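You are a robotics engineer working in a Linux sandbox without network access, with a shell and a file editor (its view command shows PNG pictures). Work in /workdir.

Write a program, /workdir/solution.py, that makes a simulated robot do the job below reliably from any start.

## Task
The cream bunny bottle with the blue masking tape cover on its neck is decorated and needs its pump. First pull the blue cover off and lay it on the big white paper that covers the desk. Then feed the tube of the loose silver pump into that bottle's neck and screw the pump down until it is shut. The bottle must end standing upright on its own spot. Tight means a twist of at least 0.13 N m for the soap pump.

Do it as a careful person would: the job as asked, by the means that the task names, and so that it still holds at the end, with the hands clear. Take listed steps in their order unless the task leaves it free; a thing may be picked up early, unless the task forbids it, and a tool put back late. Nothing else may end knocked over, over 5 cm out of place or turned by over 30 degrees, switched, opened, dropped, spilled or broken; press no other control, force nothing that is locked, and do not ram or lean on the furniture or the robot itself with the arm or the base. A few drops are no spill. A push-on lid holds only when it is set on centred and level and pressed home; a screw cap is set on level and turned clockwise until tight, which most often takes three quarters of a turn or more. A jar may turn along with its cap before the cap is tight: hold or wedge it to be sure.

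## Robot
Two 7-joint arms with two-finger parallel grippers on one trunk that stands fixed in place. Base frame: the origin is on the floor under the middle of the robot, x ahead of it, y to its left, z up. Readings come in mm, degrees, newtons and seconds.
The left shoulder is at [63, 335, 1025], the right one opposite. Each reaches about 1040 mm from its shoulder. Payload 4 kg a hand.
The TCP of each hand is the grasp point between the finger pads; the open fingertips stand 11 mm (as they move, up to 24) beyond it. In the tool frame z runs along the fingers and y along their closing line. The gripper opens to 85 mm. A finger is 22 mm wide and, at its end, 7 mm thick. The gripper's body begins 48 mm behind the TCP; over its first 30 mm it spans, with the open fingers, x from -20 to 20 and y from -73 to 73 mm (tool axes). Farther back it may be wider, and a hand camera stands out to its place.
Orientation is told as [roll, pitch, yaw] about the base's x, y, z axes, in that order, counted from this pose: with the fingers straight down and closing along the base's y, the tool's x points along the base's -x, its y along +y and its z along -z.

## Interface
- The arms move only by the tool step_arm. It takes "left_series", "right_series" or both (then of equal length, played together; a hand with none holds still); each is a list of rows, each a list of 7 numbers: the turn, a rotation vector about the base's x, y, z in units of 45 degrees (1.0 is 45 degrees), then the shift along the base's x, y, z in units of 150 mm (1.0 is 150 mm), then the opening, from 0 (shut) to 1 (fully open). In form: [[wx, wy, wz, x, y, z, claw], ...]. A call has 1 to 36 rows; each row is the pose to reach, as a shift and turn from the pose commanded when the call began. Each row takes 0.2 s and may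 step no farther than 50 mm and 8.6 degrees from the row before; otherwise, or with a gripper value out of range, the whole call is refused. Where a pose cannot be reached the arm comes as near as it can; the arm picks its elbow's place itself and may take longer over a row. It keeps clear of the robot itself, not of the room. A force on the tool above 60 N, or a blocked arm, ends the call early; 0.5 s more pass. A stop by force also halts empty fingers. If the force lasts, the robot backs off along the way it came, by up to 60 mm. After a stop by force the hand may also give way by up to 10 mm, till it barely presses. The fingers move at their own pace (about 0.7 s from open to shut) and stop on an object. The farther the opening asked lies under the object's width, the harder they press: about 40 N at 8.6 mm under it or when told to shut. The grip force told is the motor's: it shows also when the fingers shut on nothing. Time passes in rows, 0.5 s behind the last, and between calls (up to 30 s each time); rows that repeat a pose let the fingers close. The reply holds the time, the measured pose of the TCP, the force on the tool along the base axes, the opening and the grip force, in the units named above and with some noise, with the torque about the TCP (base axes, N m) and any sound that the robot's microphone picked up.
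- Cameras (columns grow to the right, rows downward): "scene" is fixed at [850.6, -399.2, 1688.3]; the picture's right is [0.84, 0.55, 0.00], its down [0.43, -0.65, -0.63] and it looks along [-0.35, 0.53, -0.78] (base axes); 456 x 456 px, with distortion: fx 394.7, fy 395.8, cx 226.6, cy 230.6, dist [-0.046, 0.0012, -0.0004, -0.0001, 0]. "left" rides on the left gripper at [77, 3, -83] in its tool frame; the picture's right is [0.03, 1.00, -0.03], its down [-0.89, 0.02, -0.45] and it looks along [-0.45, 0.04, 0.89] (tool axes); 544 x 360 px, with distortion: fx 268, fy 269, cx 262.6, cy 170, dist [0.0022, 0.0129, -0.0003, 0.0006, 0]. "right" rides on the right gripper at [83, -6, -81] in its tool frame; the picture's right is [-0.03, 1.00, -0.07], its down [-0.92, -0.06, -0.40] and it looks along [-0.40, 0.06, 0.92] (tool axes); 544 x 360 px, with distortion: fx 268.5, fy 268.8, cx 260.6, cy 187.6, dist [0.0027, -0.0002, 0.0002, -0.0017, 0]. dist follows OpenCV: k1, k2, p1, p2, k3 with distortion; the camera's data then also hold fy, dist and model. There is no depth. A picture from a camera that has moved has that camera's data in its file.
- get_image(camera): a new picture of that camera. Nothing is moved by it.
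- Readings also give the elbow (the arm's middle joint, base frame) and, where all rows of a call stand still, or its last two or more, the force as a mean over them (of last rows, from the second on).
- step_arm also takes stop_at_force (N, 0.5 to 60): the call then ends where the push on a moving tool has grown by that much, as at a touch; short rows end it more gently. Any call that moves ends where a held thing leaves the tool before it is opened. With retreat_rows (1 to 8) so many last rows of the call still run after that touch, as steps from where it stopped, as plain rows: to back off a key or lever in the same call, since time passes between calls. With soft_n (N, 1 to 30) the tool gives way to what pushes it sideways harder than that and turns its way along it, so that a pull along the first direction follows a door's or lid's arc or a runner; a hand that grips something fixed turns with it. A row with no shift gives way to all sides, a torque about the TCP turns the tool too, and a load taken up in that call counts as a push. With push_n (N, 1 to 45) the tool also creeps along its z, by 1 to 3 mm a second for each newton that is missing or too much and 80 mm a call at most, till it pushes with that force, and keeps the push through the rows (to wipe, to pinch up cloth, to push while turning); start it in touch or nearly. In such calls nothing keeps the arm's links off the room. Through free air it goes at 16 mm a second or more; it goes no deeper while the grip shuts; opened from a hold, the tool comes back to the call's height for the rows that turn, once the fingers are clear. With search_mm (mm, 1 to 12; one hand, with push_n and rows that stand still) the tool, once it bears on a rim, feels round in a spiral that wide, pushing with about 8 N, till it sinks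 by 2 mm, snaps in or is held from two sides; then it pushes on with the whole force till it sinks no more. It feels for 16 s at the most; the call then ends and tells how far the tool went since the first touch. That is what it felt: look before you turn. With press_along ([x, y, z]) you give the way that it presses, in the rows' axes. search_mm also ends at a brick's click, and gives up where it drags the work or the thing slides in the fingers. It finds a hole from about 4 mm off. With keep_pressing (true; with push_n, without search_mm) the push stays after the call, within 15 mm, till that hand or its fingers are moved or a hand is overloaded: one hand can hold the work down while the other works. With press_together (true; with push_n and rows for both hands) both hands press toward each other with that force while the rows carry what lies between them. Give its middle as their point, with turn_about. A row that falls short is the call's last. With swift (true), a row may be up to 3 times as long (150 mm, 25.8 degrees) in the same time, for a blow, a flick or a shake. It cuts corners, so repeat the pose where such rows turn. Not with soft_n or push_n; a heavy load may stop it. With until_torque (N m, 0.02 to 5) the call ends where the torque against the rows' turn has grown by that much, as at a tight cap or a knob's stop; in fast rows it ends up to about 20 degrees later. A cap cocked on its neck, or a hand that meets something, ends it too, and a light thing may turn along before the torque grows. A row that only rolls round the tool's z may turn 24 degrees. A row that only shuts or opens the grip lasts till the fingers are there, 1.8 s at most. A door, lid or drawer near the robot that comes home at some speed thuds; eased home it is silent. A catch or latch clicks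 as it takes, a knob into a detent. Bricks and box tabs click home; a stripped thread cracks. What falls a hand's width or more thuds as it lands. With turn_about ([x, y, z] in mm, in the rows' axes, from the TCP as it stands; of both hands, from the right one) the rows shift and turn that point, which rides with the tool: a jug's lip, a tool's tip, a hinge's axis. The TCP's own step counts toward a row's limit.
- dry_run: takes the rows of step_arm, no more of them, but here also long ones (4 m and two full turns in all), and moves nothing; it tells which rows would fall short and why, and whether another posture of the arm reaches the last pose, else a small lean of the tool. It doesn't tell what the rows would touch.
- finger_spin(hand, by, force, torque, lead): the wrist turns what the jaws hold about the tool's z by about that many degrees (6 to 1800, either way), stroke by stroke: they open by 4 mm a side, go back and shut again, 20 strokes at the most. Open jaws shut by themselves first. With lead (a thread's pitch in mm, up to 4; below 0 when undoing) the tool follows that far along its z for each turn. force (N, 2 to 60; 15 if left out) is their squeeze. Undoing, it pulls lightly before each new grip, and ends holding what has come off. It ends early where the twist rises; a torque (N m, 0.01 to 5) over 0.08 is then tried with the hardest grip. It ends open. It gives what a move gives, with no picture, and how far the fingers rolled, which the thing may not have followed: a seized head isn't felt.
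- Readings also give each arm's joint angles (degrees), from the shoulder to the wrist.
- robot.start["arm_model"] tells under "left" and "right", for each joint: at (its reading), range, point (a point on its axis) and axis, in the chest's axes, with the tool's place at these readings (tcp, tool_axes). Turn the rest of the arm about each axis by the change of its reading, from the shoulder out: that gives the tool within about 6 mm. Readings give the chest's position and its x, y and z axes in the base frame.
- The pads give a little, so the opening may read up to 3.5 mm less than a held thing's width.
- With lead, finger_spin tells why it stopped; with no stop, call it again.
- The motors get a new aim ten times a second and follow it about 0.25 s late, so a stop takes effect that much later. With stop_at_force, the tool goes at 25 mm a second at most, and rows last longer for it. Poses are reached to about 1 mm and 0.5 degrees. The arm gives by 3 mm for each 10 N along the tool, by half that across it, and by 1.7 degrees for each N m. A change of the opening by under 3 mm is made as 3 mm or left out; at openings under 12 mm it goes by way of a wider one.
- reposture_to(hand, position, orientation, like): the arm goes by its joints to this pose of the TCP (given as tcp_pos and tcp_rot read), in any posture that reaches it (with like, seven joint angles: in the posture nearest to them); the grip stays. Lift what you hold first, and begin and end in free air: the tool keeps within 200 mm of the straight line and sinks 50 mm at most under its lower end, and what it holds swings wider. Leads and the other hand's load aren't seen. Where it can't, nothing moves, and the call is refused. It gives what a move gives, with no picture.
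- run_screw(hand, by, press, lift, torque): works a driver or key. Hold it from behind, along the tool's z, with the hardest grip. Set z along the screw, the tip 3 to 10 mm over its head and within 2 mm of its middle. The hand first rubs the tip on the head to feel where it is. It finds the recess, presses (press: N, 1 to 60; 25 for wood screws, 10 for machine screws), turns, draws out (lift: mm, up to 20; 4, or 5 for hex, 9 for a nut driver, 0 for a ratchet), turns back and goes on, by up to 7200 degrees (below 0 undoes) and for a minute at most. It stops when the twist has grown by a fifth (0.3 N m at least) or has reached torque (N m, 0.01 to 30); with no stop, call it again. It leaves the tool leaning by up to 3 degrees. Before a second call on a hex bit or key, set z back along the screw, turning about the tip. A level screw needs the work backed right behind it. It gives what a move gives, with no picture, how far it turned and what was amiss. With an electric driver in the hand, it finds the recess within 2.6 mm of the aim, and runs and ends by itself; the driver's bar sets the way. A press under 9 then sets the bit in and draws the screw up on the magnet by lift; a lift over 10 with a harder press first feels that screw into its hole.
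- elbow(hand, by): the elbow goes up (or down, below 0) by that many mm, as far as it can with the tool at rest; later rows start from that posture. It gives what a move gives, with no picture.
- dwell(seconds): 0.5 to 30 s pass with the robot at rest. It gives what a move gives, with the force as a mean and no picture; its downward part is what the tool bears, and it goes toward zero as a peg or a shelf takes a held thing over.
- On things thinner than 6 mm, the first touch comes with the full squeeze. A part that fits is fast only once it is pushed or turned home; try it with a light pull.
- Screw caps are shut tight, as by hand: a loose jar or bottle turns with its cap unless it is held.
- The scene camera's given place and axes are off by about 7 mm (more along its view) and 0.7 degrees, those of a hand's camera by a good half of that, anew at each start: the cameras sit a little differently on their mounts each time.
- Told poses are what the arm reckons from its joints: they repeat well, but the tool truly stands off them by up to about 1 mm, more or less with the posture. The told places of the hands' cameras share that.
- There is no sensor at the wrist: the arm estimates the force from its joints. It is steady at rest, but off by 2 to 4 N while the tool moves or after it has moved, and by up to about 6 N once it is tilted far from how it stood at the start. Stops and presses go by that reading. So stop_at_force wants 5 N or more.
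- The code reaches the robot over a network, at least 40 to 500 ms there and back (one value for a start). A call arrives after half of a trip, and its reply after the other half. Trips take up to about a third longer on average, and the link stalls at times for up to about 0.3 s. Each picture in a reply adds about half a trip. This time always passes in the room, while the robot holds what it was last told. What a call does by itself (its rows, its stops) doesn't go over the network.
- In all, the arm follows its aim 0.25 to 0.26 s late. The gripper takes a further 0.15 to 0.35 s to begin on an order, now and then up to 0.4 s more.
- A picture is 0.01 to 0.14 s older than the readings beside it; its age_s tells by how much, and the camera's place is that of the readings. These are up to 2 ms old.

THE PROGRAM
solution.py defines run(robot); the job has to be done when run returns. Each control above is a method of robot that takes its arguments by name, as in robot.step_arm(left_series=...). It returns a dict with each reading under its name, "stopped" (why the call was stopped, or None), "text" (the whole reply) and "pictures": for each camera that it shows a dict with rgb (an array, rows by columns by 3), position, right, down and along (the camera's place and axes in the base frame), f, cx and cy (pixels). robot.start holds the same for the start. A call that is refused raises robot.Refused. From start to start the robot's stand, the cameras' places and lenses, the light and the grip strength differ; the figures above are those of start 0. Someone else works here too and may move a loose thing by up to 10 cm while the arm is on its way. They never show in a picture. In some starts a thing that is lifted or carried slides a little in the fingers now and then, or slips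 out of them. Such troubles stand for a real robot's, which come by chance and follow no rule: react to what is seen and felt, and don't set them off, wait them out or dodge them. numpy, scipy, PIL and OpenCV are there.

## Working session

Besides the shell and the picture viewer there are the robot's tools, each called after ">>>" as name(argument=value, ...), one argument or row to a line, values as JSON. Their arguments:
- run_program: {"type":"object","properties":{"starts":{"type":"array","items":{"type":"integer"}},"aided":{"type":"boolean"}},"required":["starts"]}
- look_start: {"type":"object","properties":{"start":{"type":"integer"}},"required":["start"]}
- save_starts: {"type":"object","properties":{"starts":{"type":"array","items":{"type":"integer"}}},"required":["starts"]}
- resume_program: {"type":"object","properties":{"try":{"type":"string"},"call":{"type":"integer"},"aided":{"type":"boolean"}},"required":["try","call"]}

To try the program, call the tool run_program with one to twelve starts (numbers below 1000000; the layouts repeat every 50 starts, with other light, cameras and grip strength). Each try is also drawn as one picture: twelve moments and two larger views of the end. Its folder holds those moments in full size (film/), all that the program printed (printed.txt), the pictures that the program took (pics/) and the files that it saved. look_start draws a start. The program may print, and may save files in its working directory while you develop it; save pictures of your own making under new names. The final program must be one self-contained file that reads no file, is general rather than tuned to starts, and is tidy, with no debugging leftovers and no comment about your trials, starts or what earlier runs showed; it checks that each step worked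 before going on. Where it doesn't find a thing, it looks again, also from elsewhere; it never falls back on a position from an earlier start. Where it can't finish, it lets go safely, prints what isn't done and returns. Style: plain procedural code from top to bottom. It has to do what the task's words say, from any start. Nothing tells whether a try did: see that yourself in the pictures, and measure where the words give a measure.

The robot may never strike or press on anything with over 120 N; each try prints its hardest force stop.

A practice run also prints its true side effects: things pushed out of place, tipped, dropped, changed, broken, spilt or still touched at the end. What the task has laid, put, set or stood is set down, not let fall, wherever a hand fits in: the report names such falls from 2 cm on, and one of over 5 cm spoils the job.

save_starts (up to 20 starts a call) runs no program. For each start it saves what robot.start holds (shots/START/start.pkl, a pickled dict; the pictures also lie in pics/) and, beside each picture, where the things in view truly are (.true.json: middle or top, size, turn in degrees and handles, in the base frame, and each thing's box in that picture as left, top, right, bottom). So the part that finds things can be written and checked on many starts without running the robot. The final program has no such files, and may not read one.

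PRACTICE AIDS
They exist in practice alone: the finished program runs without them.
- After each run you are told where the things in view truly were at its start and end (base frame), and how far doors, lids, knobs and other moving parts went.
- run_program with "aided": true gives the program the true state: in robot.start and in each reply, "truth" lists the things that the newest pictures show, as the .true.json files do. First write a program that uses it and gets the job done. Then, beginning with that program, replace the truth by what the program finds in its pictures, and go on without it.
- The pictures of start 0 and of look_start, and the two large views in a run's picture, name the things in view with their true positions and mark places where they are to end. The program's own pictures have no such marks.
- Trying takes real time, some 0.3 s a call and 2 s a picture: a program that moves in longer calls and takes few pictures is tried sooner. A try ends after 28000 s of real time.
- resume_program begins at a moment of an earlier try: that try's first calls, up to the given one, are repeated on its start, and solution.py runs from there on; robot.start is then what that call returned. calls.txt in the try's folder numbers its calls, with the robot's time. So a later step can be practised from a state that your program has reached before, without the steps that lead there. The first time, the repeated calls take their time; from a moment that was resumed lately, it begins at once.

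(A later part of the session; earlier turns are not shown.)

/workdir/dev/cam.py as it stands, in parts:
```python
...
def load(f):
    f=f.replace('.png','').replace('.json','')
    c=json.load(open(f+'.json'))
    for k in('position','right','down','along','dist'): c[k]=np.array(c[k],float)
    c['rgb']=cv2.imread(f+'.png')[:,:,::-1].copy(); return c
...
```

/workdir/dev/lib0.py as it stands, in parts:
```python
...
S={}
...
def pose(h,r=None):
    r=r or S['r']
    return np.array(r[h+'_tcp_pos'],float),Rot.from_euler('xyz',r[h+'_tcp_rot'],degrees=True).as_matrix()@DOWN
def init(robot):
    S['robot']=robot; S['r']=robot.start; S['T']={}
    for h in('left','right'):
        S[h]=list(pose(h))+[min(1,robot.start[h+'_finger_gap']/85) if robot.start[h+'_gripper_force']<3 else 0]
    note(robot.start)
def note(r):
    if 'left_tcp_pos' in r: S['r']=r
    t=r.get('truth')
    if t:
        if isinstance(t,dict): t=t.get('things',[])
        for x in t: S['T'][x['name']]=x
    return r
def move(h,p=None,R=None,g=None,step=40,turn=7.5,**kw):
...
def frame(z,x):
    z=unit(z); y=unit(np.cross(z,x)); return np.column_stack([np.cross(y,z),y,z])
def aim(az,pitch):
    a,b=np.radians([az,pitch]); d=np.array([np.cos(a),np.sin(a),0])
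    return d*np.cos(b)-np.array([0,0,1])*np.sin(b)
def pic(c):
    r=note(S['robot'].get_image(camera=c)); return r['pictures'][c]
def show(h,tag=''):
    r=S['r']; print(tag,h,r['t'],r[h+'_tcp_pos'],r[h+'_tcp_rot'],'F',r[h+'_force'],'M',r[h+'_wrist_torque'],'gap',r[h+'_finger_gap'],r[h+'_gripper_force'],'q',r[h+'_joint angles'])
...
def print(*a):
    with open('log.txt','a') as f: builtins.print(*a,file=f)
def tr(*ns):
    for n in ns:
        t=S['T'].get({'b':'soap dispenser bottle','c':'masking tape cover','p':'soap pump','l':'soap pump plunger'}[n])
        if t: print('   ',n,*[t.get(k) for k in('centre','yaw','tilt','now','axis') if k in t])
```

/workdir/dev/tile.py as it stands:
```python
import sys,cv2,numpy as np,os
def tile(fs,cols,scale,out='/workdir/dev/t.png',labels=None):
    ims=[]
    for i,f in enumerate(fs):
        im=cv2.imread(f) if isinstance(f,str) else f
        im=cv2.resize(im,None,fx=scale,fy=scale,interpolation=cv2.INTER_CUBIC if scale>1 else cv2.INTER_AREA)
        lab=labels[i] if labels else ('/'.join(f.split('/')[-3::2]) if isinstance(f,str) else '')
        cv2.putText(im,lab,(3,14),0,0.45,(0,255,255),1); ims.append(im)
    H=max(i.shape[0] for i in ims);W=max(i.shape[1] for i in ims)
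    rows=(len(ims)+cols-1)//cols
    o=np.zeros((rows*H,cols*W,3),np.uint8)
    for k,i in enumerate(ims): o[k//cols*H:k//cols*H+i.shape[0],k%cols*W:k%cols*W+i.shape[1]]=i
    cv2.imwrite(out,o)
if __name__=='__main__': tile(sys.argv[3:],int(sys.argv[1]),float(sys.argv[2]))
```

```bash
cd /workdir; R=runs/007_start45; ls $R; grep -v '^    b' $R/log.txt | cut -c1-200; P=$R/pics; ls $P/*.png | xargs -n1 basename | tr '\n' ' ';  python3 dev/tile.py 3 1 $(ls $P/*.png | sed -n '5p;7p;8p;10p;13p;15p')
```

```text
calls.txt
film
film.png
log.txt
pics
printed.txt
solution.py
repost [-20.  52.  -8.  70. -72.  74. 119.] [-20.9, 51.8, -9.8, 70.4, -71.4, 72.9, 118.3] None 4.8
repost [ 21.  31. -12.  89.   1.   1.   6.] [20.6, 30.8, -12.5, 89.7, -7.4, 0.1, 14.8] None 13.1
STOP stopped in row 2 (left hand): the force on the tool changed by as much as was asked; the commanded pose now lies on the row's line, as far along as the tool got
 left 18.8 [769.8, 117.3, 824.0] [-0.3, 72.4, 109.8] F [-1.3, 1.4, 9.1] M [0.72, 0.45, 0.21] gap 85.3 0.2 q [-12.1, 73.5, -12.9, 65.3, -77.9, 60.1, 134.7]
 left 20.7 [769.6, 117.2, 824.2] [-0.5, 72.5, 109.6] F [-1.2, 2.2, 12.1] M [1.15, 0.75, 0.11] gap 69.1 38.6 q [-12.1, 73.6, -12.9, 65.2, -77.8, 60.2, 134.7]
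 right 23.4 [765.0, 101.0, 962.0] [0.0, 60.2, -144.8] F [-0.5, -1.8, -2.7] M [0.38, -0.72, 0.12] gap 51.1 0.0 q [23.0, 48.4, -11.8, 80.0, -5.9, -7.8, 15.6]
 right 25.2 [764.4, 100.9, 962.2] [0.0, 60.2, -144.9] F [1.7, 0.6, -2.2] M [0.43, -0.47, 0.01] gap 33.8 38.7 q [23.0, 48.4, -12.0, 80.2, -5.9, -7.9, 15.6]
1 right 26.4 [764.1, 100.8, 962.2] [0.0, 60.1, -144.8] F [-0.2, 0.1, -5.6] M [0.42, -0.65, 0.06] gap 33.8 39.3 q [23.1, 48.3, -11.8, 80.1, -6.0, -7.7, 15.6]
    c [773.0, 106.0, 952.0] -88.0 0
2 right 27.2 [764.7, 100.8, 966.2] [0.0, 60.3, -144.9] F [-0.2, 0.5, -2.3] M [0.31, -0.42, 0.22] gap 33.8 39.0 q [23.0, 48.0, -11.8, 80.0, -6.0, -7.4, 15.6]
    c [774.0, 106.0, 956.0] -88.0 0
3 right 28.1 [764.7, 100.9, 968.8] [0.0, 60.3, -144.9] F [-0.8, 0.1, -1.7] M [0.24, -0.56, 0.09] gap 33.8 38.5 q [23.1, 47.8, -11.7, 79.9, -6.1, -7.1, 15.5]
    c [773.0, 106.0, 958.0] -88.0 0
4 right 29.0 [764.3, 100.8, 969.8] [0.0, 60.2, -144.9] F [0.8, -0.3, -2.4] M [0.43, -0.46, 0.34] gap 33.8 39.2 q [23.2, 47.6, -11.5, 79.8, -6.2, -6.9, 15.5]
    c [773.0, 106.0, 959.0] -88.0 0
5 right 29.9 [764.2, 101.0, 972.2] [0.0, 60.2, -144.9] F [-0.5, -1.2, -2.5] M [0.19, -0.34, 0.14] gap 33.8 39.2 q [23.2, 47.5, -11.6, 79.7, -6.1, -6.6, 15.5]
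    c [773.0, 106.0, 962.0] -88.0 0
6 right 30.8 [764.3, 100.5, 973.9] [-0.1, 60.2, -144.9] F [-2.0, -0.6, -1.1] M [0.3, -0.29, 0.11] gap 33.8 38.9 q [23.2, 47.3, -11.6, 79.7, -6.2, -6.5, 15.5]
    c [773.0, 106.0, 963.0] -88.0 0
7 right 31.6 [764.5, 101.2, 976.8] [-0.1, 60.3, -144.9] F [-0.6, 0.3, -2.3] M [0.2, -0.32, 0.06] gap 33.8 39.1 q [23.3, 47.1, -11.4, 79.5, -6.3, -6.1, 15.4]
    c [773.0, 106.0, 966.0] -88.0 0
8 right 32.5 [764.2, 101.0, 978.5] [0.0, 60.2, -144.9] F [-0.3, -1.3, -2.4] M [0.5, -0.45, 0.23] gap 33.8 38.7 q [23.4, 46.9, -11.2, 79.5, -6.4, -5.8, 15.4]
    c [773.0, 106.0, 968.0] -88.0 0
9 right 34.1 [763.9, 101.5, 980.2] [0.1, 60.3, -144.8] F [-0.3, -0.9, -0.4] M [0.31, -0.49, 0.06] gap 33.8 38.5 q [23.6, 46.8, -11.1, 79.4, -6.4, -5.8, 15.3]
    c [773.0, 106.0, 970.0] -88.0 0
10 right 35.8 [765.1, 100.5, 981.9] [0.1, 60.2, -144.9] F [0.6, -1.8, -2.8] M [0.38, -0.59, 0.19] gap 33.8 39.2 q [23.4, 46.6, -11.1, 79.2, -6.4, -5.3, 15.3]
    c [774.0, 105.0, 971.0] -88.0 0
 right 36.6 [765.5, 101.3, 1001.9] [0.0, 60.1, -144.9] F [0.4, -0.4, -3.1] M [0.5, -0.52, -0.13] gap 33.8 38.3 q [23.9, 45.0, -10.3, 78.0, -6.8, -2.4, 15.0]
 right 40.5 [745.1, -19.1, 830.7] [0.0, 60.4, -144.9] F [0.6, -0.5, -2.6] M [0.34, -0.53, 0.11] gap 33.8 39.3 q [1.8, 59.7, -26.8, 96.5, 8.0, -29.0, 22.2]
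STOP stopped in row 1 (right hand): the force on the tool changed by as much as was asked; the commanded pose now lies on the row's line, as far along as the tool got
 right 42.1 [745.6, -18.5, 820.8] [0.0, 60.2, -144.9] F [1.3, -0.8, -1.7] M [0.33, -0.39, 0.1] gap 33.8 39.4 q [2.1, 60.8, -26.5, 96.1, 8.3, -29.6, 22.2]
    c [755.0, -14.0, 810.0] -88.0 0
    c [754.0, -14.0, 810.0] -88.0 0
repost [  6.  35. -33.  70.  29.  64. 146.] [5.5, 35.0, -33.4, 69.8, 29.3, 64.5, 145.8] None 54.0
 right 58.0 [640.0, -109.9, 827.8] [0.0, -18.8, 6.3] F [0.4, 1.1, 0.8] M [0.05, 0.09, -0.09] gap 50.8 0.1 q [9.2, 46.4, -24.4, 87.5, 40.6, 36.8, 131.9]
 right 60.3 [641.2, -109.8, 829.1] [0.1, -18.9, 6.2] F [-0.1, 0.4, 0.6] M [0.04, -0.15, -0.09] gap 34.9 38.0 q [9.1, 46.4, -24.5, 87.4, 40.5, 36.8, 132.0]
    p [702.0, -104.0, 814.0] -89.0 89
    l [605.0, -105.0, 814.0] -0.0 [0.99, 0.11, -0.02]
    p [701.0, -104.0, 1064.0] -89.0 89
    l [604.0, -105.0, 1064.0] -0.0 [0.99, 0.11, -0.02]
000_left.png 000_right.png 000_scene.png 009_right.png 011_right.png 012_scene.png 014_right.png 028_right.png 030_right.png 034_right.png 037_right.png 043_right.png 045_right.png 048_right.png 050_right.png 
```

View /workdir/dev/t.png

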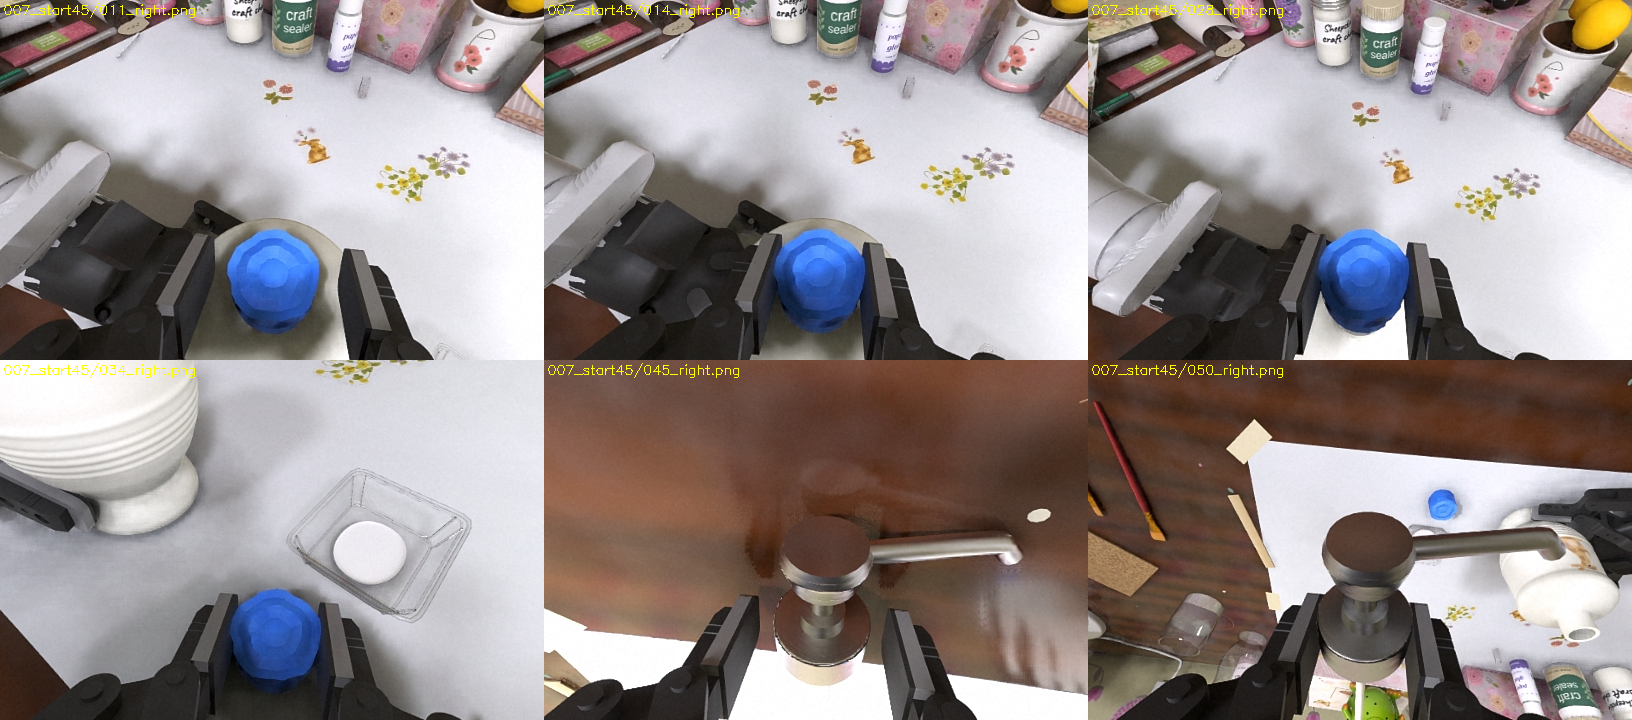

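```bash
cd /workdir/dev; tail -3 ../runs/007_start45/calls.txt
cat > e4.py <<'E'
def run(robot):
    init(robot); print('arm_model' in robot.start)
    b=np.array([773,106.5]); z0,z1=799.5,958.5; s=(z1-z0)/145
    B=lambda z:np.array([b[0],b[1],z0+z])
    UP=np.array([0,0,1.])
    RI=frame(aim(45,20),UP)
    top=B(145*s)-RI[:,2]*14
    p=top+UP*(120*s+40)-aim(45,0)*100
    R1=frame(aim(45,20),-UP)
    move('right',p,R1); show('right')
    for a in (-90,-180):
        move('right',p,R1@Rot.from_euler('z',-a,degrees=True).as_matrix()); show('right')
    pic('right'); pic('scene'); tr('p','l')
    move('right',top+UP*(120*s+10)); show('right'); pic('right'); pic('scene'); tr('p','l','b')
    move('right',top+UP*30,stop_at_force=6); show('right'); pic('right'); tr('p','l','b')
    r=move('right',top-UP*10,stop_at_force=6); show('right'); pic('right'); pic('scene'); tr('p','l','b'); print(r['text'])
E
cat lib0.py kin.py e4.py > ../solution.py
```

```text
40 60.5 s get_image
41 62.7 s step_arm
42 62.8 s get_image
```

>>> resume_program(
  try="runs/007_start45",
  call=41,
  aided=true,
)

```text
start 45: the program ran to its end; ended at 82 s after 13 calls; force stops 0; side effects: dispenser is still touched; pump is still touched; picture: runs/008_start45/film.png
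truly, at the start (base frame, mm): soap dispenser bottle middle [773.0, 107.0, 878.0], turned -88.0 degrees; soap pump plunger middle [605.0, -105.0, 814.0], slid to -0.0 (shut 0.0, open 13.0); masking tape cover middle [773.0, 107.0, 952.0], turned -88.0 degrees; soap pump middle [702.0, -103.0, 814.0], turned -88.0 degrees; flat paintbrush middle [658.0, 326.0, 802.0], turned -41.0 degrees
truly, at the end (base frame, mm): soap dispenser bottle middle [773.0, 106.0, 879.0], turned -88.0 degrees; soap pump middle [775.0, 107.0, 907.0], turned 59.0 degrees; soap pump plunger middle [783.0, 102.0, 1005.0], slid to -0.0 (shut 0.0, open 13.0); masking tape cover middle [754.0, -14.0, 810.0], turned -88.0 degrees; glue dish middle [821.0, -20.0, 809.0], turned 2.0 degrees; yellow flower cut-out middle [990.0, 98.0, 799.0], its own corners [[969.0, 77.0, 799.0], [1012.0, 76.0, 799.0], [1016.0, 104.0, 799.0], [968.0, 120.0, 799.0]], 100% lying open; flat paintbrush middle [658.0, 326.0, 802.0], turned -41.0 degrees; bunny cut-out middle [973.0, 209.0, 799.0], its own corners [[945.0, 189.0, 799.0], [967.0, 178.0, 799.0], [999.0, 226.0, 799.0], [964.0, 234.0, 799.0]], 100% lying open; lilac flower cut-out middle [1050.0, 73.0, 799.0], its own corners [[1025.0, 60.0, 799.0], [1063.0, 48.0, 799.0], [1074.0, 84.0, 799.0], [1036.0, 103.0, 799.0]], 100% lying open; pink flower cut-out middle [1025.0, 309.0, 799.0], its own corners [[997.0, 292.0, 799.0], [1032.0, 284.0, 799.0], [1040.0, 337.0, 799.0], [1025.0, 341.0, 799.0]], 100% lying open; acrylic block middle [1094.0, 211.0, 812.0], turned -165.0 degrees; glue bottle middle [1132.0, 277.0, 847.0], turned -23.0 degrees; glue bottle cap middle [1132.0, 277.0, 894.0], turned -23.0 degrees; wooden stir stick middle [871.0, -274.0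, 800.0], turned 16.0 degrees; sealer jar middle [1127.0, 363.0, 855.0], turned -39.0 degrees; round sponge dauber middle [1210.0, 108.0, 879.0], turned 120.0 degrees
truly, parts that move: soap pump plunger slides from 0 (shut) to 13 (open) mm: -0 at the start, -0 to -0 on the way, -0 at the end
```

>>> save_starts(
  starts=[50,51,60,101,110,1010],
)

```text
shots/50: start.pkl, pics/000_scene.true.json, pics/000_right.true.json, pics/000_left.true.json
shots/51: start.pkl, pics/000_scene.true.json, pics/000_right.true.json, pics/000_left.true.json
shots/60: start.pkl, pics/000_scene.true.json, pics/000_right.true.json, pics/000_left.true.json
shots/101: start.pkl, pics/000_scene.true.json, pics/000_right.true.json, pics/000_left.true.json
shots/110: start.pkl, pics/000_scene.true.json, pics/000_right.true.json, pics/000_left.true.json
shots/1010: start.pkl, pics/000_scene.true.json, pics/000_right.true.json, pics/000_left.true.json
```

```bash
cd /workdir; R=$(ls -d runs/*start45* | tail -1); echo $R; cut -c1-200 $R/log.txt; for i in 0 50 1 51 101 10 60 110 1010; do python3 -c "
import json
print($i,[(t['name'][:9],t['centre'],t.get('size',[0])[-1]) for t in json.load(open('shots/$i/pics/000_scene.true.json'))['things'] if t.get('size',[0])[-1]>80])"; done
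```

```text
runs/008_start45
True
 right 65.2 [694.0, 26.6, 1135.1] [-0.5, -70.2, 45.6] F [-0.1, -1.5, -4.9] M [0.67, -0.93, 0.1] gap 34.9 38.5 q [-7.8, 32.6, -42.0, 94.0, 52.0, -8.4, 153.7]
 right 68.2 [693.8, 27.0, 1135.7] [70.0, -0.3, -44.9] F [-0.1, -1.4, -2.2] M [0.39, -0.63, 0.03] gap 34.9 38.9 q [-12.8, 35.9, -51.7, 93.7, 12.0, -4.7, 108.1]
 right 71.3 [694.3, 26.5, 1135.1] [0.4, 70.2, -134.6] F [-0.4, -1.8, -2.9] M [0.42, -0.45, 0.23] gap 34.9 39.0 q [-15.8, 38.8, -58.2, 93.8, -29.7, -5.9, 62.9]
    p [705.0, 36.0, 1074.0] 59.0 1
    l [713.0, 30.0, 1171.0] -0.0 [0.01, 0.0, -1.0]
 right 73.2 [764.1, 98.0, 1104.8] [0.7, 70.2, -134.2] F [-0.1, -1.7, -3.1] M [0.42, -0.53, 0.17] gap 34.9 38.9 q [1.8, 46.4, -43.1, 76.7, -31.0, -2.1, 62.5]
    p [775.0, 107.0, 1044.0] 59.0 1
    l [783.0, 101.0, 1141.0] -0.0 [0.01, 0.0, -1.0]
    b [773.0, 106.0, 879.0] -88.0 0
 right 78.9 [763.8, 97.3, 993.2] [0.6, 70.2, -134.3] F [-0.2, -1.0, -2.6] M [0.29, -0.58, 0.27] gap 34.9 38.7 q [-4.4, 62.6, -57.8, 83.0, -22.2, -17.1, 71.2]
    p [775.0, 106.0, 933.0] 59.0 1
    l [782.0, 101.0, 1030.0] -0.0 [0.01, 0.0, -1.0]
    b [773.0, 106.0, 879.0] -88.0 0
STOP stopped in row 1 (right hand): the force on the tool changed by as much as was asked; the commanded pose now lies on the row's line, as far along as the tool got
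 right 81.4 [764.5, 98.2, 968.5] [0.8, 70.2, -134.1] F [1.5, -0.5, -1.9] M [0.33, -0.37, 0.23] gap 34.9 38.9 q [-4.9, 66.3, -59.4, 83.4, -19.6, -19.3, 72.3]
    p [775.0, 107.0, 907.0] 59.0 0
    l [783.0, 102.0, 1005.0] -0.0 [0.01, 0.0, -1.0]
    b [773.0, 106.0, 879.0] -88.0 0
t: 81.4
left_tcp_pos: [769.2, 117.5, 823.0]
left_tcp_rot: [0.0, 71.7, 109.9]
left_force: [-2.1, 1.5, 3.5]
left_wrist_torque: [0.52, 0.14, 0.12]
left_finger_gap: 67.7
left_gripper_force: 31.6
left_joint angles: [-11.8, 73.3, -12.6, 65.2, -77.2, 59.9, 133.9]
left_elbow: [452.8, 418.0, 1147.0]
right_tcp_pos: [764.5, 98.2, 968.5]
right_tcp_rot: [0.8, 70.2, -134.1]
right_force: [1.5, -0.5, -1.9]
right_wrist_torque: [0.33, -0.37, 0.23]
right_finger_gap: 34.9
right_gripper_force: 38.9
right_joint angles: [-4.9, 66.3, -59.4, 83.4, -19.6, -19.3, 72.3]
right_elbow: [441.2, -371.1, 1199.0]
right joints allow a turn about the tool's z of: [360.0, -340.0]
chest position: [-0.0, -0.1, 1024.6]
chest axes: [[1.0, 0.0, 0.0], [0.0, 1.0, 0.0], [0.0, 0.0, 1.0]]
stopped in row 1 (right hand): the force on the tool changed by as much as was asked; the commanded pose now lies on the row's line, as far along as the tool got
0 [('soap disp', [841.0, 101.0, 892.0], 160.0), ('glitter j', [622.0, 125.0, 876.0], 128.0), ('kitchen r', [656.0, -308.0, 934.0], 246.0)]
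50 [('soap disp', [841.0, 101.0, 892.0], 160.0), ('kitchen r', [657.0, -307.0, 934.0], 246.0), ('glitter j', [622.0, 125.0, 876.0], 128.0), ('soap pump', [774.0, -111.0, 828.0], 150.0)]
1 [('soap disp', [744.0, 154.0, 803.0], 145.0), ('frog mone', [617.0, -195.0, 787.0], 112.0), ('soap pump', [686.0, -37.0, 745.0], 135.0)]
51 [('soap disp', [744.0, 155.0, 803.0], 145.0), ('frog mone', [617.0, -195.0, 787.0], 112.0), ('soap pump', [686.0, -37.0, 745.0], 135.0)]
101 [('soap disp', [744.0, 154.0, 803.0], 145.0), ('frog mone', [617.0, -195.0, 787.0], 112.0), ('soap pump', [686.0, -37.0, 745.0], 135.0)]
10 [('soap disp', [680.0, 111.0, 861.0], 154.0), ('soap pump', [609.0, -89.0, 799.0], 144.0), ('wood stai', [584.0, 226.0, 847.0], 127.0)]
60 [('soap disp', [680.0, 111.0, 861.0], 154.0), ('soap pump', [609.0, -89.0, 799.0], 144.0), ('wood stai', [583.0, 226.0, 847.0], 127.0)]
110 [('soap disp', [680.0, 111.0, 861.0], 154.0), ('soap pump', [609.0, -88.0, 799.0], 144.0), ('wood stai', [716.0, -202.0, 847.0], 127.0)]
1010 [('soap disp', [680.0, 111.0, 861.0], 154.0), ('soap pump', [609.0, -89.0, 799.0], 144.0), ('wood stai', [716.0, -202.0, 847.0], 127.0)]
```

```bash
cd /workdir/dev; tail -4 ../runs/008_start45/calls.txt
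cat >> lib0.py <<'E'
UP=np.array([0,0,1.])
def swing(h,c,deg,dz=0,g=None,per=6,**kw):
    p0,R0,g0=S[h]; g=g0 if g is None else g
    n=int(np.ceil(abs(deg)/per)); rows=[]
    for i in range(1,n+1):
        Q=Rot.from_euler('z',deg*i/n,degrees=True).as_matrix(); p=c+Q@(p0-c)+UP*dz*i/n
        rows.append([0,0,deg*i/n/45,*map(float,(p-p0)/150),g])
    r=note(S['robot'].step_arm(**{h+'_series':rows+[rows[-1]]*3},**kw))
    S[h]=[p,Q@R0,g]
    if r['stopped']: print('STOP',r['stopped']); S[h]=list(pose(h))+[g]
    for l in r['text'].split('\n'):
        if not l.startswith(('t:','left_','right_','chest','right joints allow')): print('   !',l)
    return r
E
cat > e5.py <<'E'
def run(robot):
    init(robot)
    b=np.array([773,106.3,0]); 
    move('right',g=.53); pic('right'); tr('p','l','b'); show('right')
    swing('right',b,15)
    for k in range(16):
        z=S['T']['soap pump']['centre'][2]+52*1.097+2
        R=frame(aim(60,20),UP); move('right',b+UP*z-R[:,2]*14,R)
        move('right',g=0); show('right','shut')
        swing('right',b,-50,-.5); show('right',k); 
        r=S['r']; print('    L',r['left_force'],r['left_wrist_torque'])
        tr('p','b')
        move('right',g=.53)
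        swing('right',b,50); pic('right'); tr('p')
E
cat lib0.py kin.py e5.py > ../solution.py
```

```text
51 79.1 s get_image
52 81.4 s step_arm
53 81.6 s get_image
54 81.9 s get_image
```

>>> resume_program(
  try="runs/008_start45",
  call=52,
  aided=true,
)

```text
start 45: the program ran to its end; ended at 254 s after 99 calls; force stops 0; side effects: dispenser is still touched; picture: runs/010_start45/film.png
truly, at the start (base frame, mm): soap dispenser bottle middle [773.0, 107.0, 878.0], turned -88.0 degrees; soap pump plunger middle [605.0, -105.0, 814.0], slid to -0.0 (shut 0.0, open 13.0); masking tape cover middle [773.0, 107.0, 952.0], turned -88.0 degrees; soap pump middle [702.0, -103.0, 814.0], turned -88.0 degrees; flat paintbrush middle [658.0, 326.0, 802.0], turned -41.0 degrees
truly, at the end (base frame, mm): soap dispenser bottle middle [774.0, 104.0, 879.0], turned -88.0 degrees; soap pump middle [774.0, 103.0, 898.0], turned 5.0 degrees; soap pump plunger middle [776.0, 92.0, 995.0], slid to -0.0 (shut 0.0, open 13.0); masking tape cover middle [754.0, -14.0, 810.0], turned -88.0 degrees; glue dish middle [821.0, -20.0, 809.0], turned 2.0 degrees; yellow flower cut-out middle [990.0, 98.0, 799.0], its own corners [[969.0, 77.0, 799.0], [1012.0, 76.0, 799.0], [1016.0, 104.0, 799.0], [968.0, 120.0, 799.0]], 100% lying open; bunny cut-out middle [973.0, 209.0, 799.0], its own corners [[945.0, 189.0, 799.0], [967.0, 178.0, 799.0], [999.0, 226.0, 799.0], [964.0, 234.0, 799.0]], 100% lying open; flat paintbrush middle [658.0, 326.0, 802.0], turned -41.0 degrees; lilac flower cut-out middle [1050.0, 73.0, 799.0], its own corners [[1025.0, 60.0, 799.0], [1063.0, 48.0, 799.0], [1074.0, 84.0, 799.0], [1036.0, 103.0, 799.0]], 100%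 lying open; pink flower cut-out middle [1025.0, 309.0, 799.0], its own corners [[997.0, 292.0, 799.0], [1032.0, 284.0, 799.0], [1040.0, 337.0, 799.0], [1025.0, 341.0, 799.0]], 100% lying open; acrylic block middle [1094.0, 211.0, 812.0], turned -165.0 degrees; glue bottle middle [1132.0, 277.0, 847.0], turned -23.0 degrees; glue bottle cap middle [1132.0, 277.0, 894.0], turned -23.0 degrees; sealer jar middle [1127.0, 363.0, 855.0], turned -39.0 degrees; sealer jar lid middle [1127.0, 363.0, 906.0], turned -39.0 degrees
truly, parts that move: soap pump plunger slides from 0 (shut) to 13 (open) mm: -0 at the start, -0 to -0 on the way, -0 at the end
```

```bash
cd /workdir; R=$(ls -d runs/*start45* | tail -1); echo $R; sed 's/ q \[.*//' $R/log.txt | cut -c1-200; python3 dev/tile.py 4 0.7 $(ls $R/pics/*right.png | tail -17 | head -12)
```

```text
runs/010_start45
    p [762.0, 102.0, 905.0] 61.0 14
    l [792.0, 105.0, 998.0] -0.0 [-0.22, -0.08, -0.97]
    b [773.0, 106.0, 879.0] -88.0 0
 right 82.7 [764.3, 98.0, 968.0] [0.7, 70.2, -134.2] F [1.2, -0.6, -2.2] M [0.31, -0.37, 0.23] gap 44.6 0.0
shut right 87.7 [766.7, 94.3, 969.0] [-0.6, 69.7, -120.5] F [0.2, -2.3, -2.7] M [0.34, -0.44, 0.28] gap 36.7 38.5
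0 right 91.3 [759.6, 103.3, 968.3] [-0.7, 69.8, -170.6] F [-0.8, -1.7, -0.9] M [0.16, -0.7, -0.05] gap 36.7 38.2
    L [-2.0, 1.5, 5.4] [0.55, 0.37, 0.24]
    p [764.0, 112.0, 904.0] 11.0 13
    b [774.0, 106.0, 879.0] -88.0 0
    p [772.0, 101.0, 899.0] 19.0 6
shut right 98.4 [766.5, 94.7, 962.9] [0.0, 69.5, -120.2] F [0.7, -1.5, -2.9] M [0.46, -0.32, 0.23] gap 34.9 38.7
1 right 101.5 [759.8, 103.3, 962.7] [-0.1, 69.7, -170.0] F [-0.3, -1.4, -1.2] M [0.15, -0.8, 0.09] gap 34.9 39.2
    L [-2.9, 0.2, 3.9] [0.23, 0.2, 0.38]
    p [774.0, 105.0, 898.0] -27.0 1
    b [774.0, 105.0, 879.0] -88.0 1
    p [774.0, 105.0, 898.0] 4.0 1
shut right 108.9 [766.7, 94.2, 961.4] [0.1, 69.8, -119.9] F [0.9, -0.5, -1.7] M [1.03, -0.28, 0.04] gap 34.9 39.2
2 right 112.0 [760.1, 103.1, 961.1] [-0.5, 69.7, -170.5] F [0.3, -2.9, -1.8] M [0.02, -0.43, 0.24] gap 34.9 38.4
    L [-2.0, 1.0, 5.1] [0.67, 0.23, 0.25]
    p [774.0, 105.0, 898.0] -45.0 1
    b [774.0, 105.0, 879.0] -88.0 1
    p [774.0, 104.0, 898.0] 4.0 1
shut right 119.5 [766.8, 94.1, 962.0] [-0.3, 69.9, -120.4] F [0.2, -2.3, -2.5] M [0.38, -0.52, 0.1] gap 34.9 38.9
3 right 122.6 [760.7, 103.1, 961.8] [-0.5, 69.7, -170.4] F [3.3, -2.4, -0.4] M [0.24, -0.44, -0.02] gap 34.9 38.8
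    L [-2.3, 2.8, 3.1] [0.59, 0.08, 0.06]
    p [774.0, 105.0, 898.0] -45.0 1
    b [774.0, 105.0, 879.0] -88.0 1
    p [774.0, 104.0, 898.0] 5.0 1
shut right 129.6 [766.9, 93.9, 962.0] [0.3, 70.0, -119.7] F [0.1, -1.1, -2.9] M [0.34, -0.45, 0.05] gap 34.9 38.5
4 right 132.7 [760.7, 102.8, 961.8] [-0.4, 69.8, -170.5] F [3.1, -3.5, 0.8] M [0.1, -0.38, 0.12] gap 34.9 38.8
    L [-2.8, 1.4, 2.8] [0.42, 0.08, 0.32]
    p [774.0, 105.0, 898.0] -45.0 1
    b [774.0, 105.0, 879.0] -88.0 1
    p [774.0, 104.0, 898.0] 4.0 1
shut right 140.4 [766.5, 93.7, 962.2] [0.0, 70.0, -120.4] F [2.3, -3.6, -0.1] M [0.33, -0.43, 0.16] gap 34.9 38.5
5 right 143.5 [760.5, 103.2, 961.7] [-0.5, 69.8, -170.6] F [3.5, -2.2, -0.6] M [0.22, -0.52, -0.18] gap 34.9 38.7
    L [-3.1, 2.2, 3.5] [0.7, 0.09, 0.13]
    p [773.0, 105.0, 898.0] -45.0 1
    b [773.0, 105.0, 879.0] -88.0 1
    p [774.0, 104.0, 898.0] 3.0 1
shut right 151.7 [767.0, 93.8, 962.4] [-0.5, 70.1, -120.4] F [0.6, -1.5, 1.6] M [0.92, -0.7, 0.22] gap 34.9 38.8
6 right 154.8 [761.1, 102.4, 961.9] [-1.7, 69.8, -171.6] F [3.7, -1.5, 1.6] M [0.14, -0.25, 0.02] gap 34.9 38.2
    L [-3.6, 2.3, 4.5] [0.77, 0.04, 0.06]
    p [773.0, 104.0, 898.0] -45.0 1
    b [773.0, 104.0, 879.0] -88.0 1
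    p [774.0, 104.0, 898.0] 5.0 1
shut right 162.3 [767.0, 94.6, 962.0] [0.6, 69.9, -119.6] F [1.3, -3.3, -2.5] M [0.43, -0.47, 0.02] gap 34.9 39.1
7 right 165.3 [760.9, 102.5, 961.6] [-0.6, 69.9, -170.6] F [3.0, -1.9, -2.1] M [0.33, -0.75, 0.03] gap 34.9 39.0
    L [-2.4, 1.9, 5.5] [0.83, 0.29, 0.09]
    p [774.0, 104.0, 898.0] -45.0 1
    b [774.0, 104.0, 880.0] -88.0 1
    p [774.0, 103.0, 898.0] 5.0 1
shut right 173.0 [766.8, 93.9, 961.8] [0.2, 69.6, -120.1] F [0.4, -2.2, -2.5] M [0.49, -0.58, 0.2] gap 34.9 38.7
8 right 176.1 [760.9, 102.8, 961.7] [-1.0, 69.8, -171.2] F [3.0, -2.9, -1.4] M [0.37, -0.54, 0.13] gap 34.9 38.6
    L [-2.1, 0.8, 6.0] [0.59, 0.26, 0.21]
    p [773.0, 104.0, 898.0] -45.0 1
    b [774.0, 105.0, 880.0] -88.0 1
    p [774.0, 103.0, 898.0] 4.0 1
shut right 183.1 [767.0, 93.6, 961.9] [0.0, 69.7, -120.0] F [1.9, -1.4, -2.7] M [0.48, -0.52, 0.11] gap 34.9 38.6
9 right 186.2 [761.0, 102.6, 962.0] [-1.0, 69.7, -171.1] F [3.1, -1.8, -2.1] M [0.24, -0.65, -0.18] gap 34.9 38.8
    L [-2.4, 2.4, 5.9] [0.65, 0.16, 0.05]
    p [773.0, 104.0, 898.0] -45.0 1
    b [774.0, 104.0, 880.0] -88.0 1
    p [774.0, 103.0, 898.0] 4.0 1
shut right 193.3 [767.4, 93.9, 962.4] [-0.5, 69.9, -120.8] F [1.2, -2.5, -0.8] M [0.46, -0.34, 0.14] gap 34.9 39.1
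10 right 196.4 [761.3, 102.5, 962.6] [-1.5, 69.8, -171.4] F [3.5, -1.9, 0.1] M [0.22, -0.58, 0.04] gap 34.9 39.1
    L [-1.9, 1.7, 5.1] [0.66, 0.12, -0.04]
    p [774.0, 104.0, 898.0] -44.0 1
    b [774.0, 104.0, 880.0] -88.0 1
    p [774.0, 103.0, 898.0] 5.0 1
shut right 203.9 [767.1, 93.7, 962.5] [-0.5, 69.7, -120.5] F [1.2, -2.5, -1.5] M [0.36, -0.3, 0.12] gap 34.9 38.6
11 right 207.0 [761.0, 102.3, 962.2] [-1.4, 69.9, -171.6] F [3.4, -1.5, 0.1] M [0.41, -0.51, -0.16] gap 34.9 39.3
    L [-5.2, 1.1, 5.4] [0.49, 0.15, 0.32]
    p [773.0, 104.0, 898.0] -44.0 1
    b [773.0, 104.0, 880.0] -88.0 1
    p [774.0, 103.0, 898.0] 4.0 1
shut right 214.2 [767.0, 93.8, 962.4] [-0.1, 69.8, -120.3] F [1.6, -3.6, -0.5] M [0.53, -0.38, 0.2] gap 34.9 38.6
12 right 217.4 [760.8, 102.3, 962.1] [-1.7, 69.7, -171.7] F [3.1, -2.6, 0.4] M [0.45, -0.6, 0.06] gap 34.9 39.4
    L [-3.8, 1.5, 4.2] [0.66, -0.04, 0.25]
    p [773.0, 104.0, 898.0] -45.0 1
    b [773.0, 104.0, 880.0] -88.0 1
    p [774.0, 103.0, 898.0] 5.0 1
shut right 224.7 [767.1, 93.8, 961.9] [-0.3, 69.9, -120.5] F [1.1, -2.7, -2.3] M [0.47, -0.53, 0.19] gap 34.9 38.6
13 right 227.9 [761.1, 102.4, 961.5] [-1.4, 69.6, -171.4] F [2.4, -3.5, -0.7] M [0.27, -0.4, 0.18] gap 34.9 38.9
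    L [-4.0, 1.8, 4.7] [0.52, -0.07, 0.14]
    p [774.0, 104.0, 898.0] -44.0 1
    b [774.0, 104.0, 880.0] -88.0 1
    p [774.0, 103.0, 898.0] 5.0 1
shut right 235.7 [767.1, 93.5, 962.4] [-0.7, 69.9, -120.6] F [1.4, -2.8, 0.2] M [0.39, -0.37, 0.07] gap 34.9 38.7
14 right 238.9 [760.8, 102.1, 962.2] [-1.4, 69.8, -171.3] F [3.1, -1.9, 0.6] M [0.45, -0.53, 0.01] gap 34.9 38.3
    L [-4.8, 1.8, 3.1] [0.41, 0.16, 0.25]
    p [774.0, 104.0, 898.0] -43.0 1
    b [774.0, 104.0, 879.0] -88.0 1
    p [774.0, 103.0, 898.0] 5.0 1
shut right 246.2 [767.1, 94.0, 961.8] [0.0, 69.8, -120.1] F [2.5, -1.0, -2.9] M [0.45, -0.48, 0.15] gap 34.9 39.1
15 right 249.4 [761.1, 102.2, 961.8] [-0.9, 69.8, -170.9] F [4.4, -2.1, -1.5] M [0.42, -0.45, 0.18] gap 34.9 38.6
    L [-4.2, 1.2, 5.0] [0.53, -0.01, 0.34]
    p [773.0, 104.0, 899.0] -45.0 1
    b [773.0, 104.0, 880.0] -88.0 1
    p [774.0, 103.0, 898.0] 5.0 1
```

View /workdir/dev/t.png

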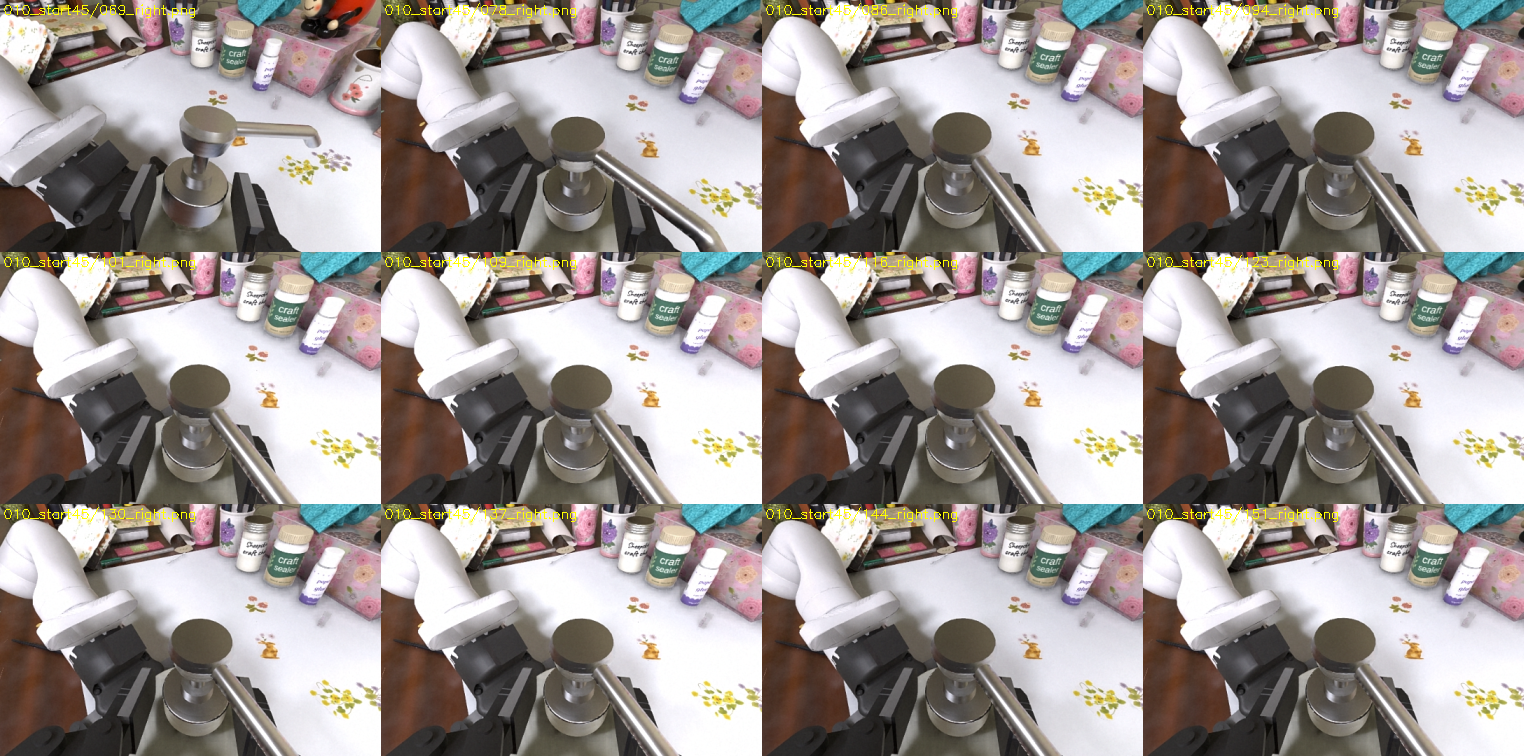

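```bash
cd /workdir/dev; cat > e6.py <<'E'
def run(robot):
    init(robot)
    b=np.array([773,106.3,0]); 
    r=note(robot.step_arm(right_series=[[0,0,0,0,0,0,0]]*3,push_n=8,search_mm=4,press_along=[0,0,-1]))
    print(r['stopped'],r['text'].split('\n')[-3:]); show('right'); tr('p','b'); S['right']=list(pose('right'))+[0]
    move('right',g=.53); pic('right'); tr('p','l','b'); show('right')
    for k in range(20):
        z=S['T']['soap pump']['centre'][2]+50*1.097+3
        R=frame(aim(60,3),UP); move('right',b+UP*z-R[:,2]*14,R)
        r=move('right',g=0); a=[r['right_wrist_torque'][2],r['left_wrist_torque'][2]]; y0=S['T']['soap pump']['yaw']
        r=swing('right',b,-50,-.4); 
        p=S['T']['soap pump']
        print(k,y0,p['yaw'],p['centre'],p['tilt'],S['T']['soap dispenser bottle']['yaw'],r['right_finger_gap'],a,'R',r['right_force'],r['right_wrist_torque'][2],'L',r['left_force'],r['left_wrist_torque'][2])
        move('right',g=.53)
        swing('right',b,50)
        if k%2: pic('right')
E
cat lib0.py kin.py e6.py > ../solution.py
```

```text
(no output)
```

>>> resume_program(
  try="runs/008_start45",
  call=52,
  aided=true,
)

```text
start 45: the program ran to its end; ended at 312 s after 113 calls; force stops 0; side effects: dispenser is still touched; picture: runs/011_start45/film.png
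truly, at the start (base frame, mm): soap dispenser bottle middle [773.0, 107.0, 878.0], turned -88.0 degrees; soap pump plunger middle [605.0, -105.0, 814.0], slid to -0.0 (shut 0.0, open 13.0); masking tape cover middle [773.0, 107.0, 952.0], turned -88.0 degrees; soap pump middle [702.0, -103.0, 814.0], turned -88.0 degrees; flat paintbrush middle [658.0, 326.0, 802.0], turned -41.0 degrees
truly, at the end (base frame, mm): soap dispenser bottle middle [774.0, 105.0, 879.0], turned -90.0 degrees; soap pump middle [774.0, 105.0, 894.0], turned 57.0 degrees; soap pump plunger middle [782.0, 99.0, 991.0], slid to -0.0 (shut 0.0, open 13.0); masking tape cover middle [754.0, -14.0, 810.0], turned -88.0 degrees; glue dish middle [821.0, -20.0, 809.0], turned 2.0 degrees; flat paintbrush middle [658.0, 326.0, 802.0], turned -41.0 degrees; bunny cut-out middle [973.0, 209.0, 799.0], its own corners [[945.0, 189.0, 799.0], [967.0, 178.0, 799.0], [999.0, 226.0, 799.0], [964.0, 234.0, 799.0]], 100% lying open; yellow flower cut-out middle [990.0, 98.0, 799.0], its own corners [[969.0, 77.0, 799.0], [1012.0, 76.0, 799.0], [1016.0, 104.0, 799.0], [968.0, 120.0, 799.0]], 100% lying open; lilac flower cut-out middle [1050.0, 73.0, 799.0], its own corners [[1025.0, 60.0, 799.0], [1063.0, 48.0, 799.0], [1074.0, 84.0, 799.0], [1036.0, 103.0, 799.0]], 100% lying open; pink flower cut-out middle [1025.0, 309.0, 799.0], its own corners [[997.0, 292.0, 799.0], [1032.0, 284.0, 799.0], [1040.0, 337.0, 799.0], [1025.0, 341.0, 799.0]], 100% lying open; acrylic block middle [1094.0, 211.0, 812.0], turned -165.0 degrees; glue bottle middle [1132.0, 277.0, 847.0], turned -23.0 degrees; glue bottle cap middle [1132.0, 277.0, 894.0], turned -23.0 degrees; sealer jar middle [1127.0, 363.0, 855.0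], turned -39.0 degrees; sealer jar lid middle [1127.0, 363.0, 906.0], turned -39.0 degrees
truly, parts that move: soap pump plunger slides from 0 (shut) to 13 (open) mm: -0 at the start, -0 to -0 on the way, -0 at the end
```

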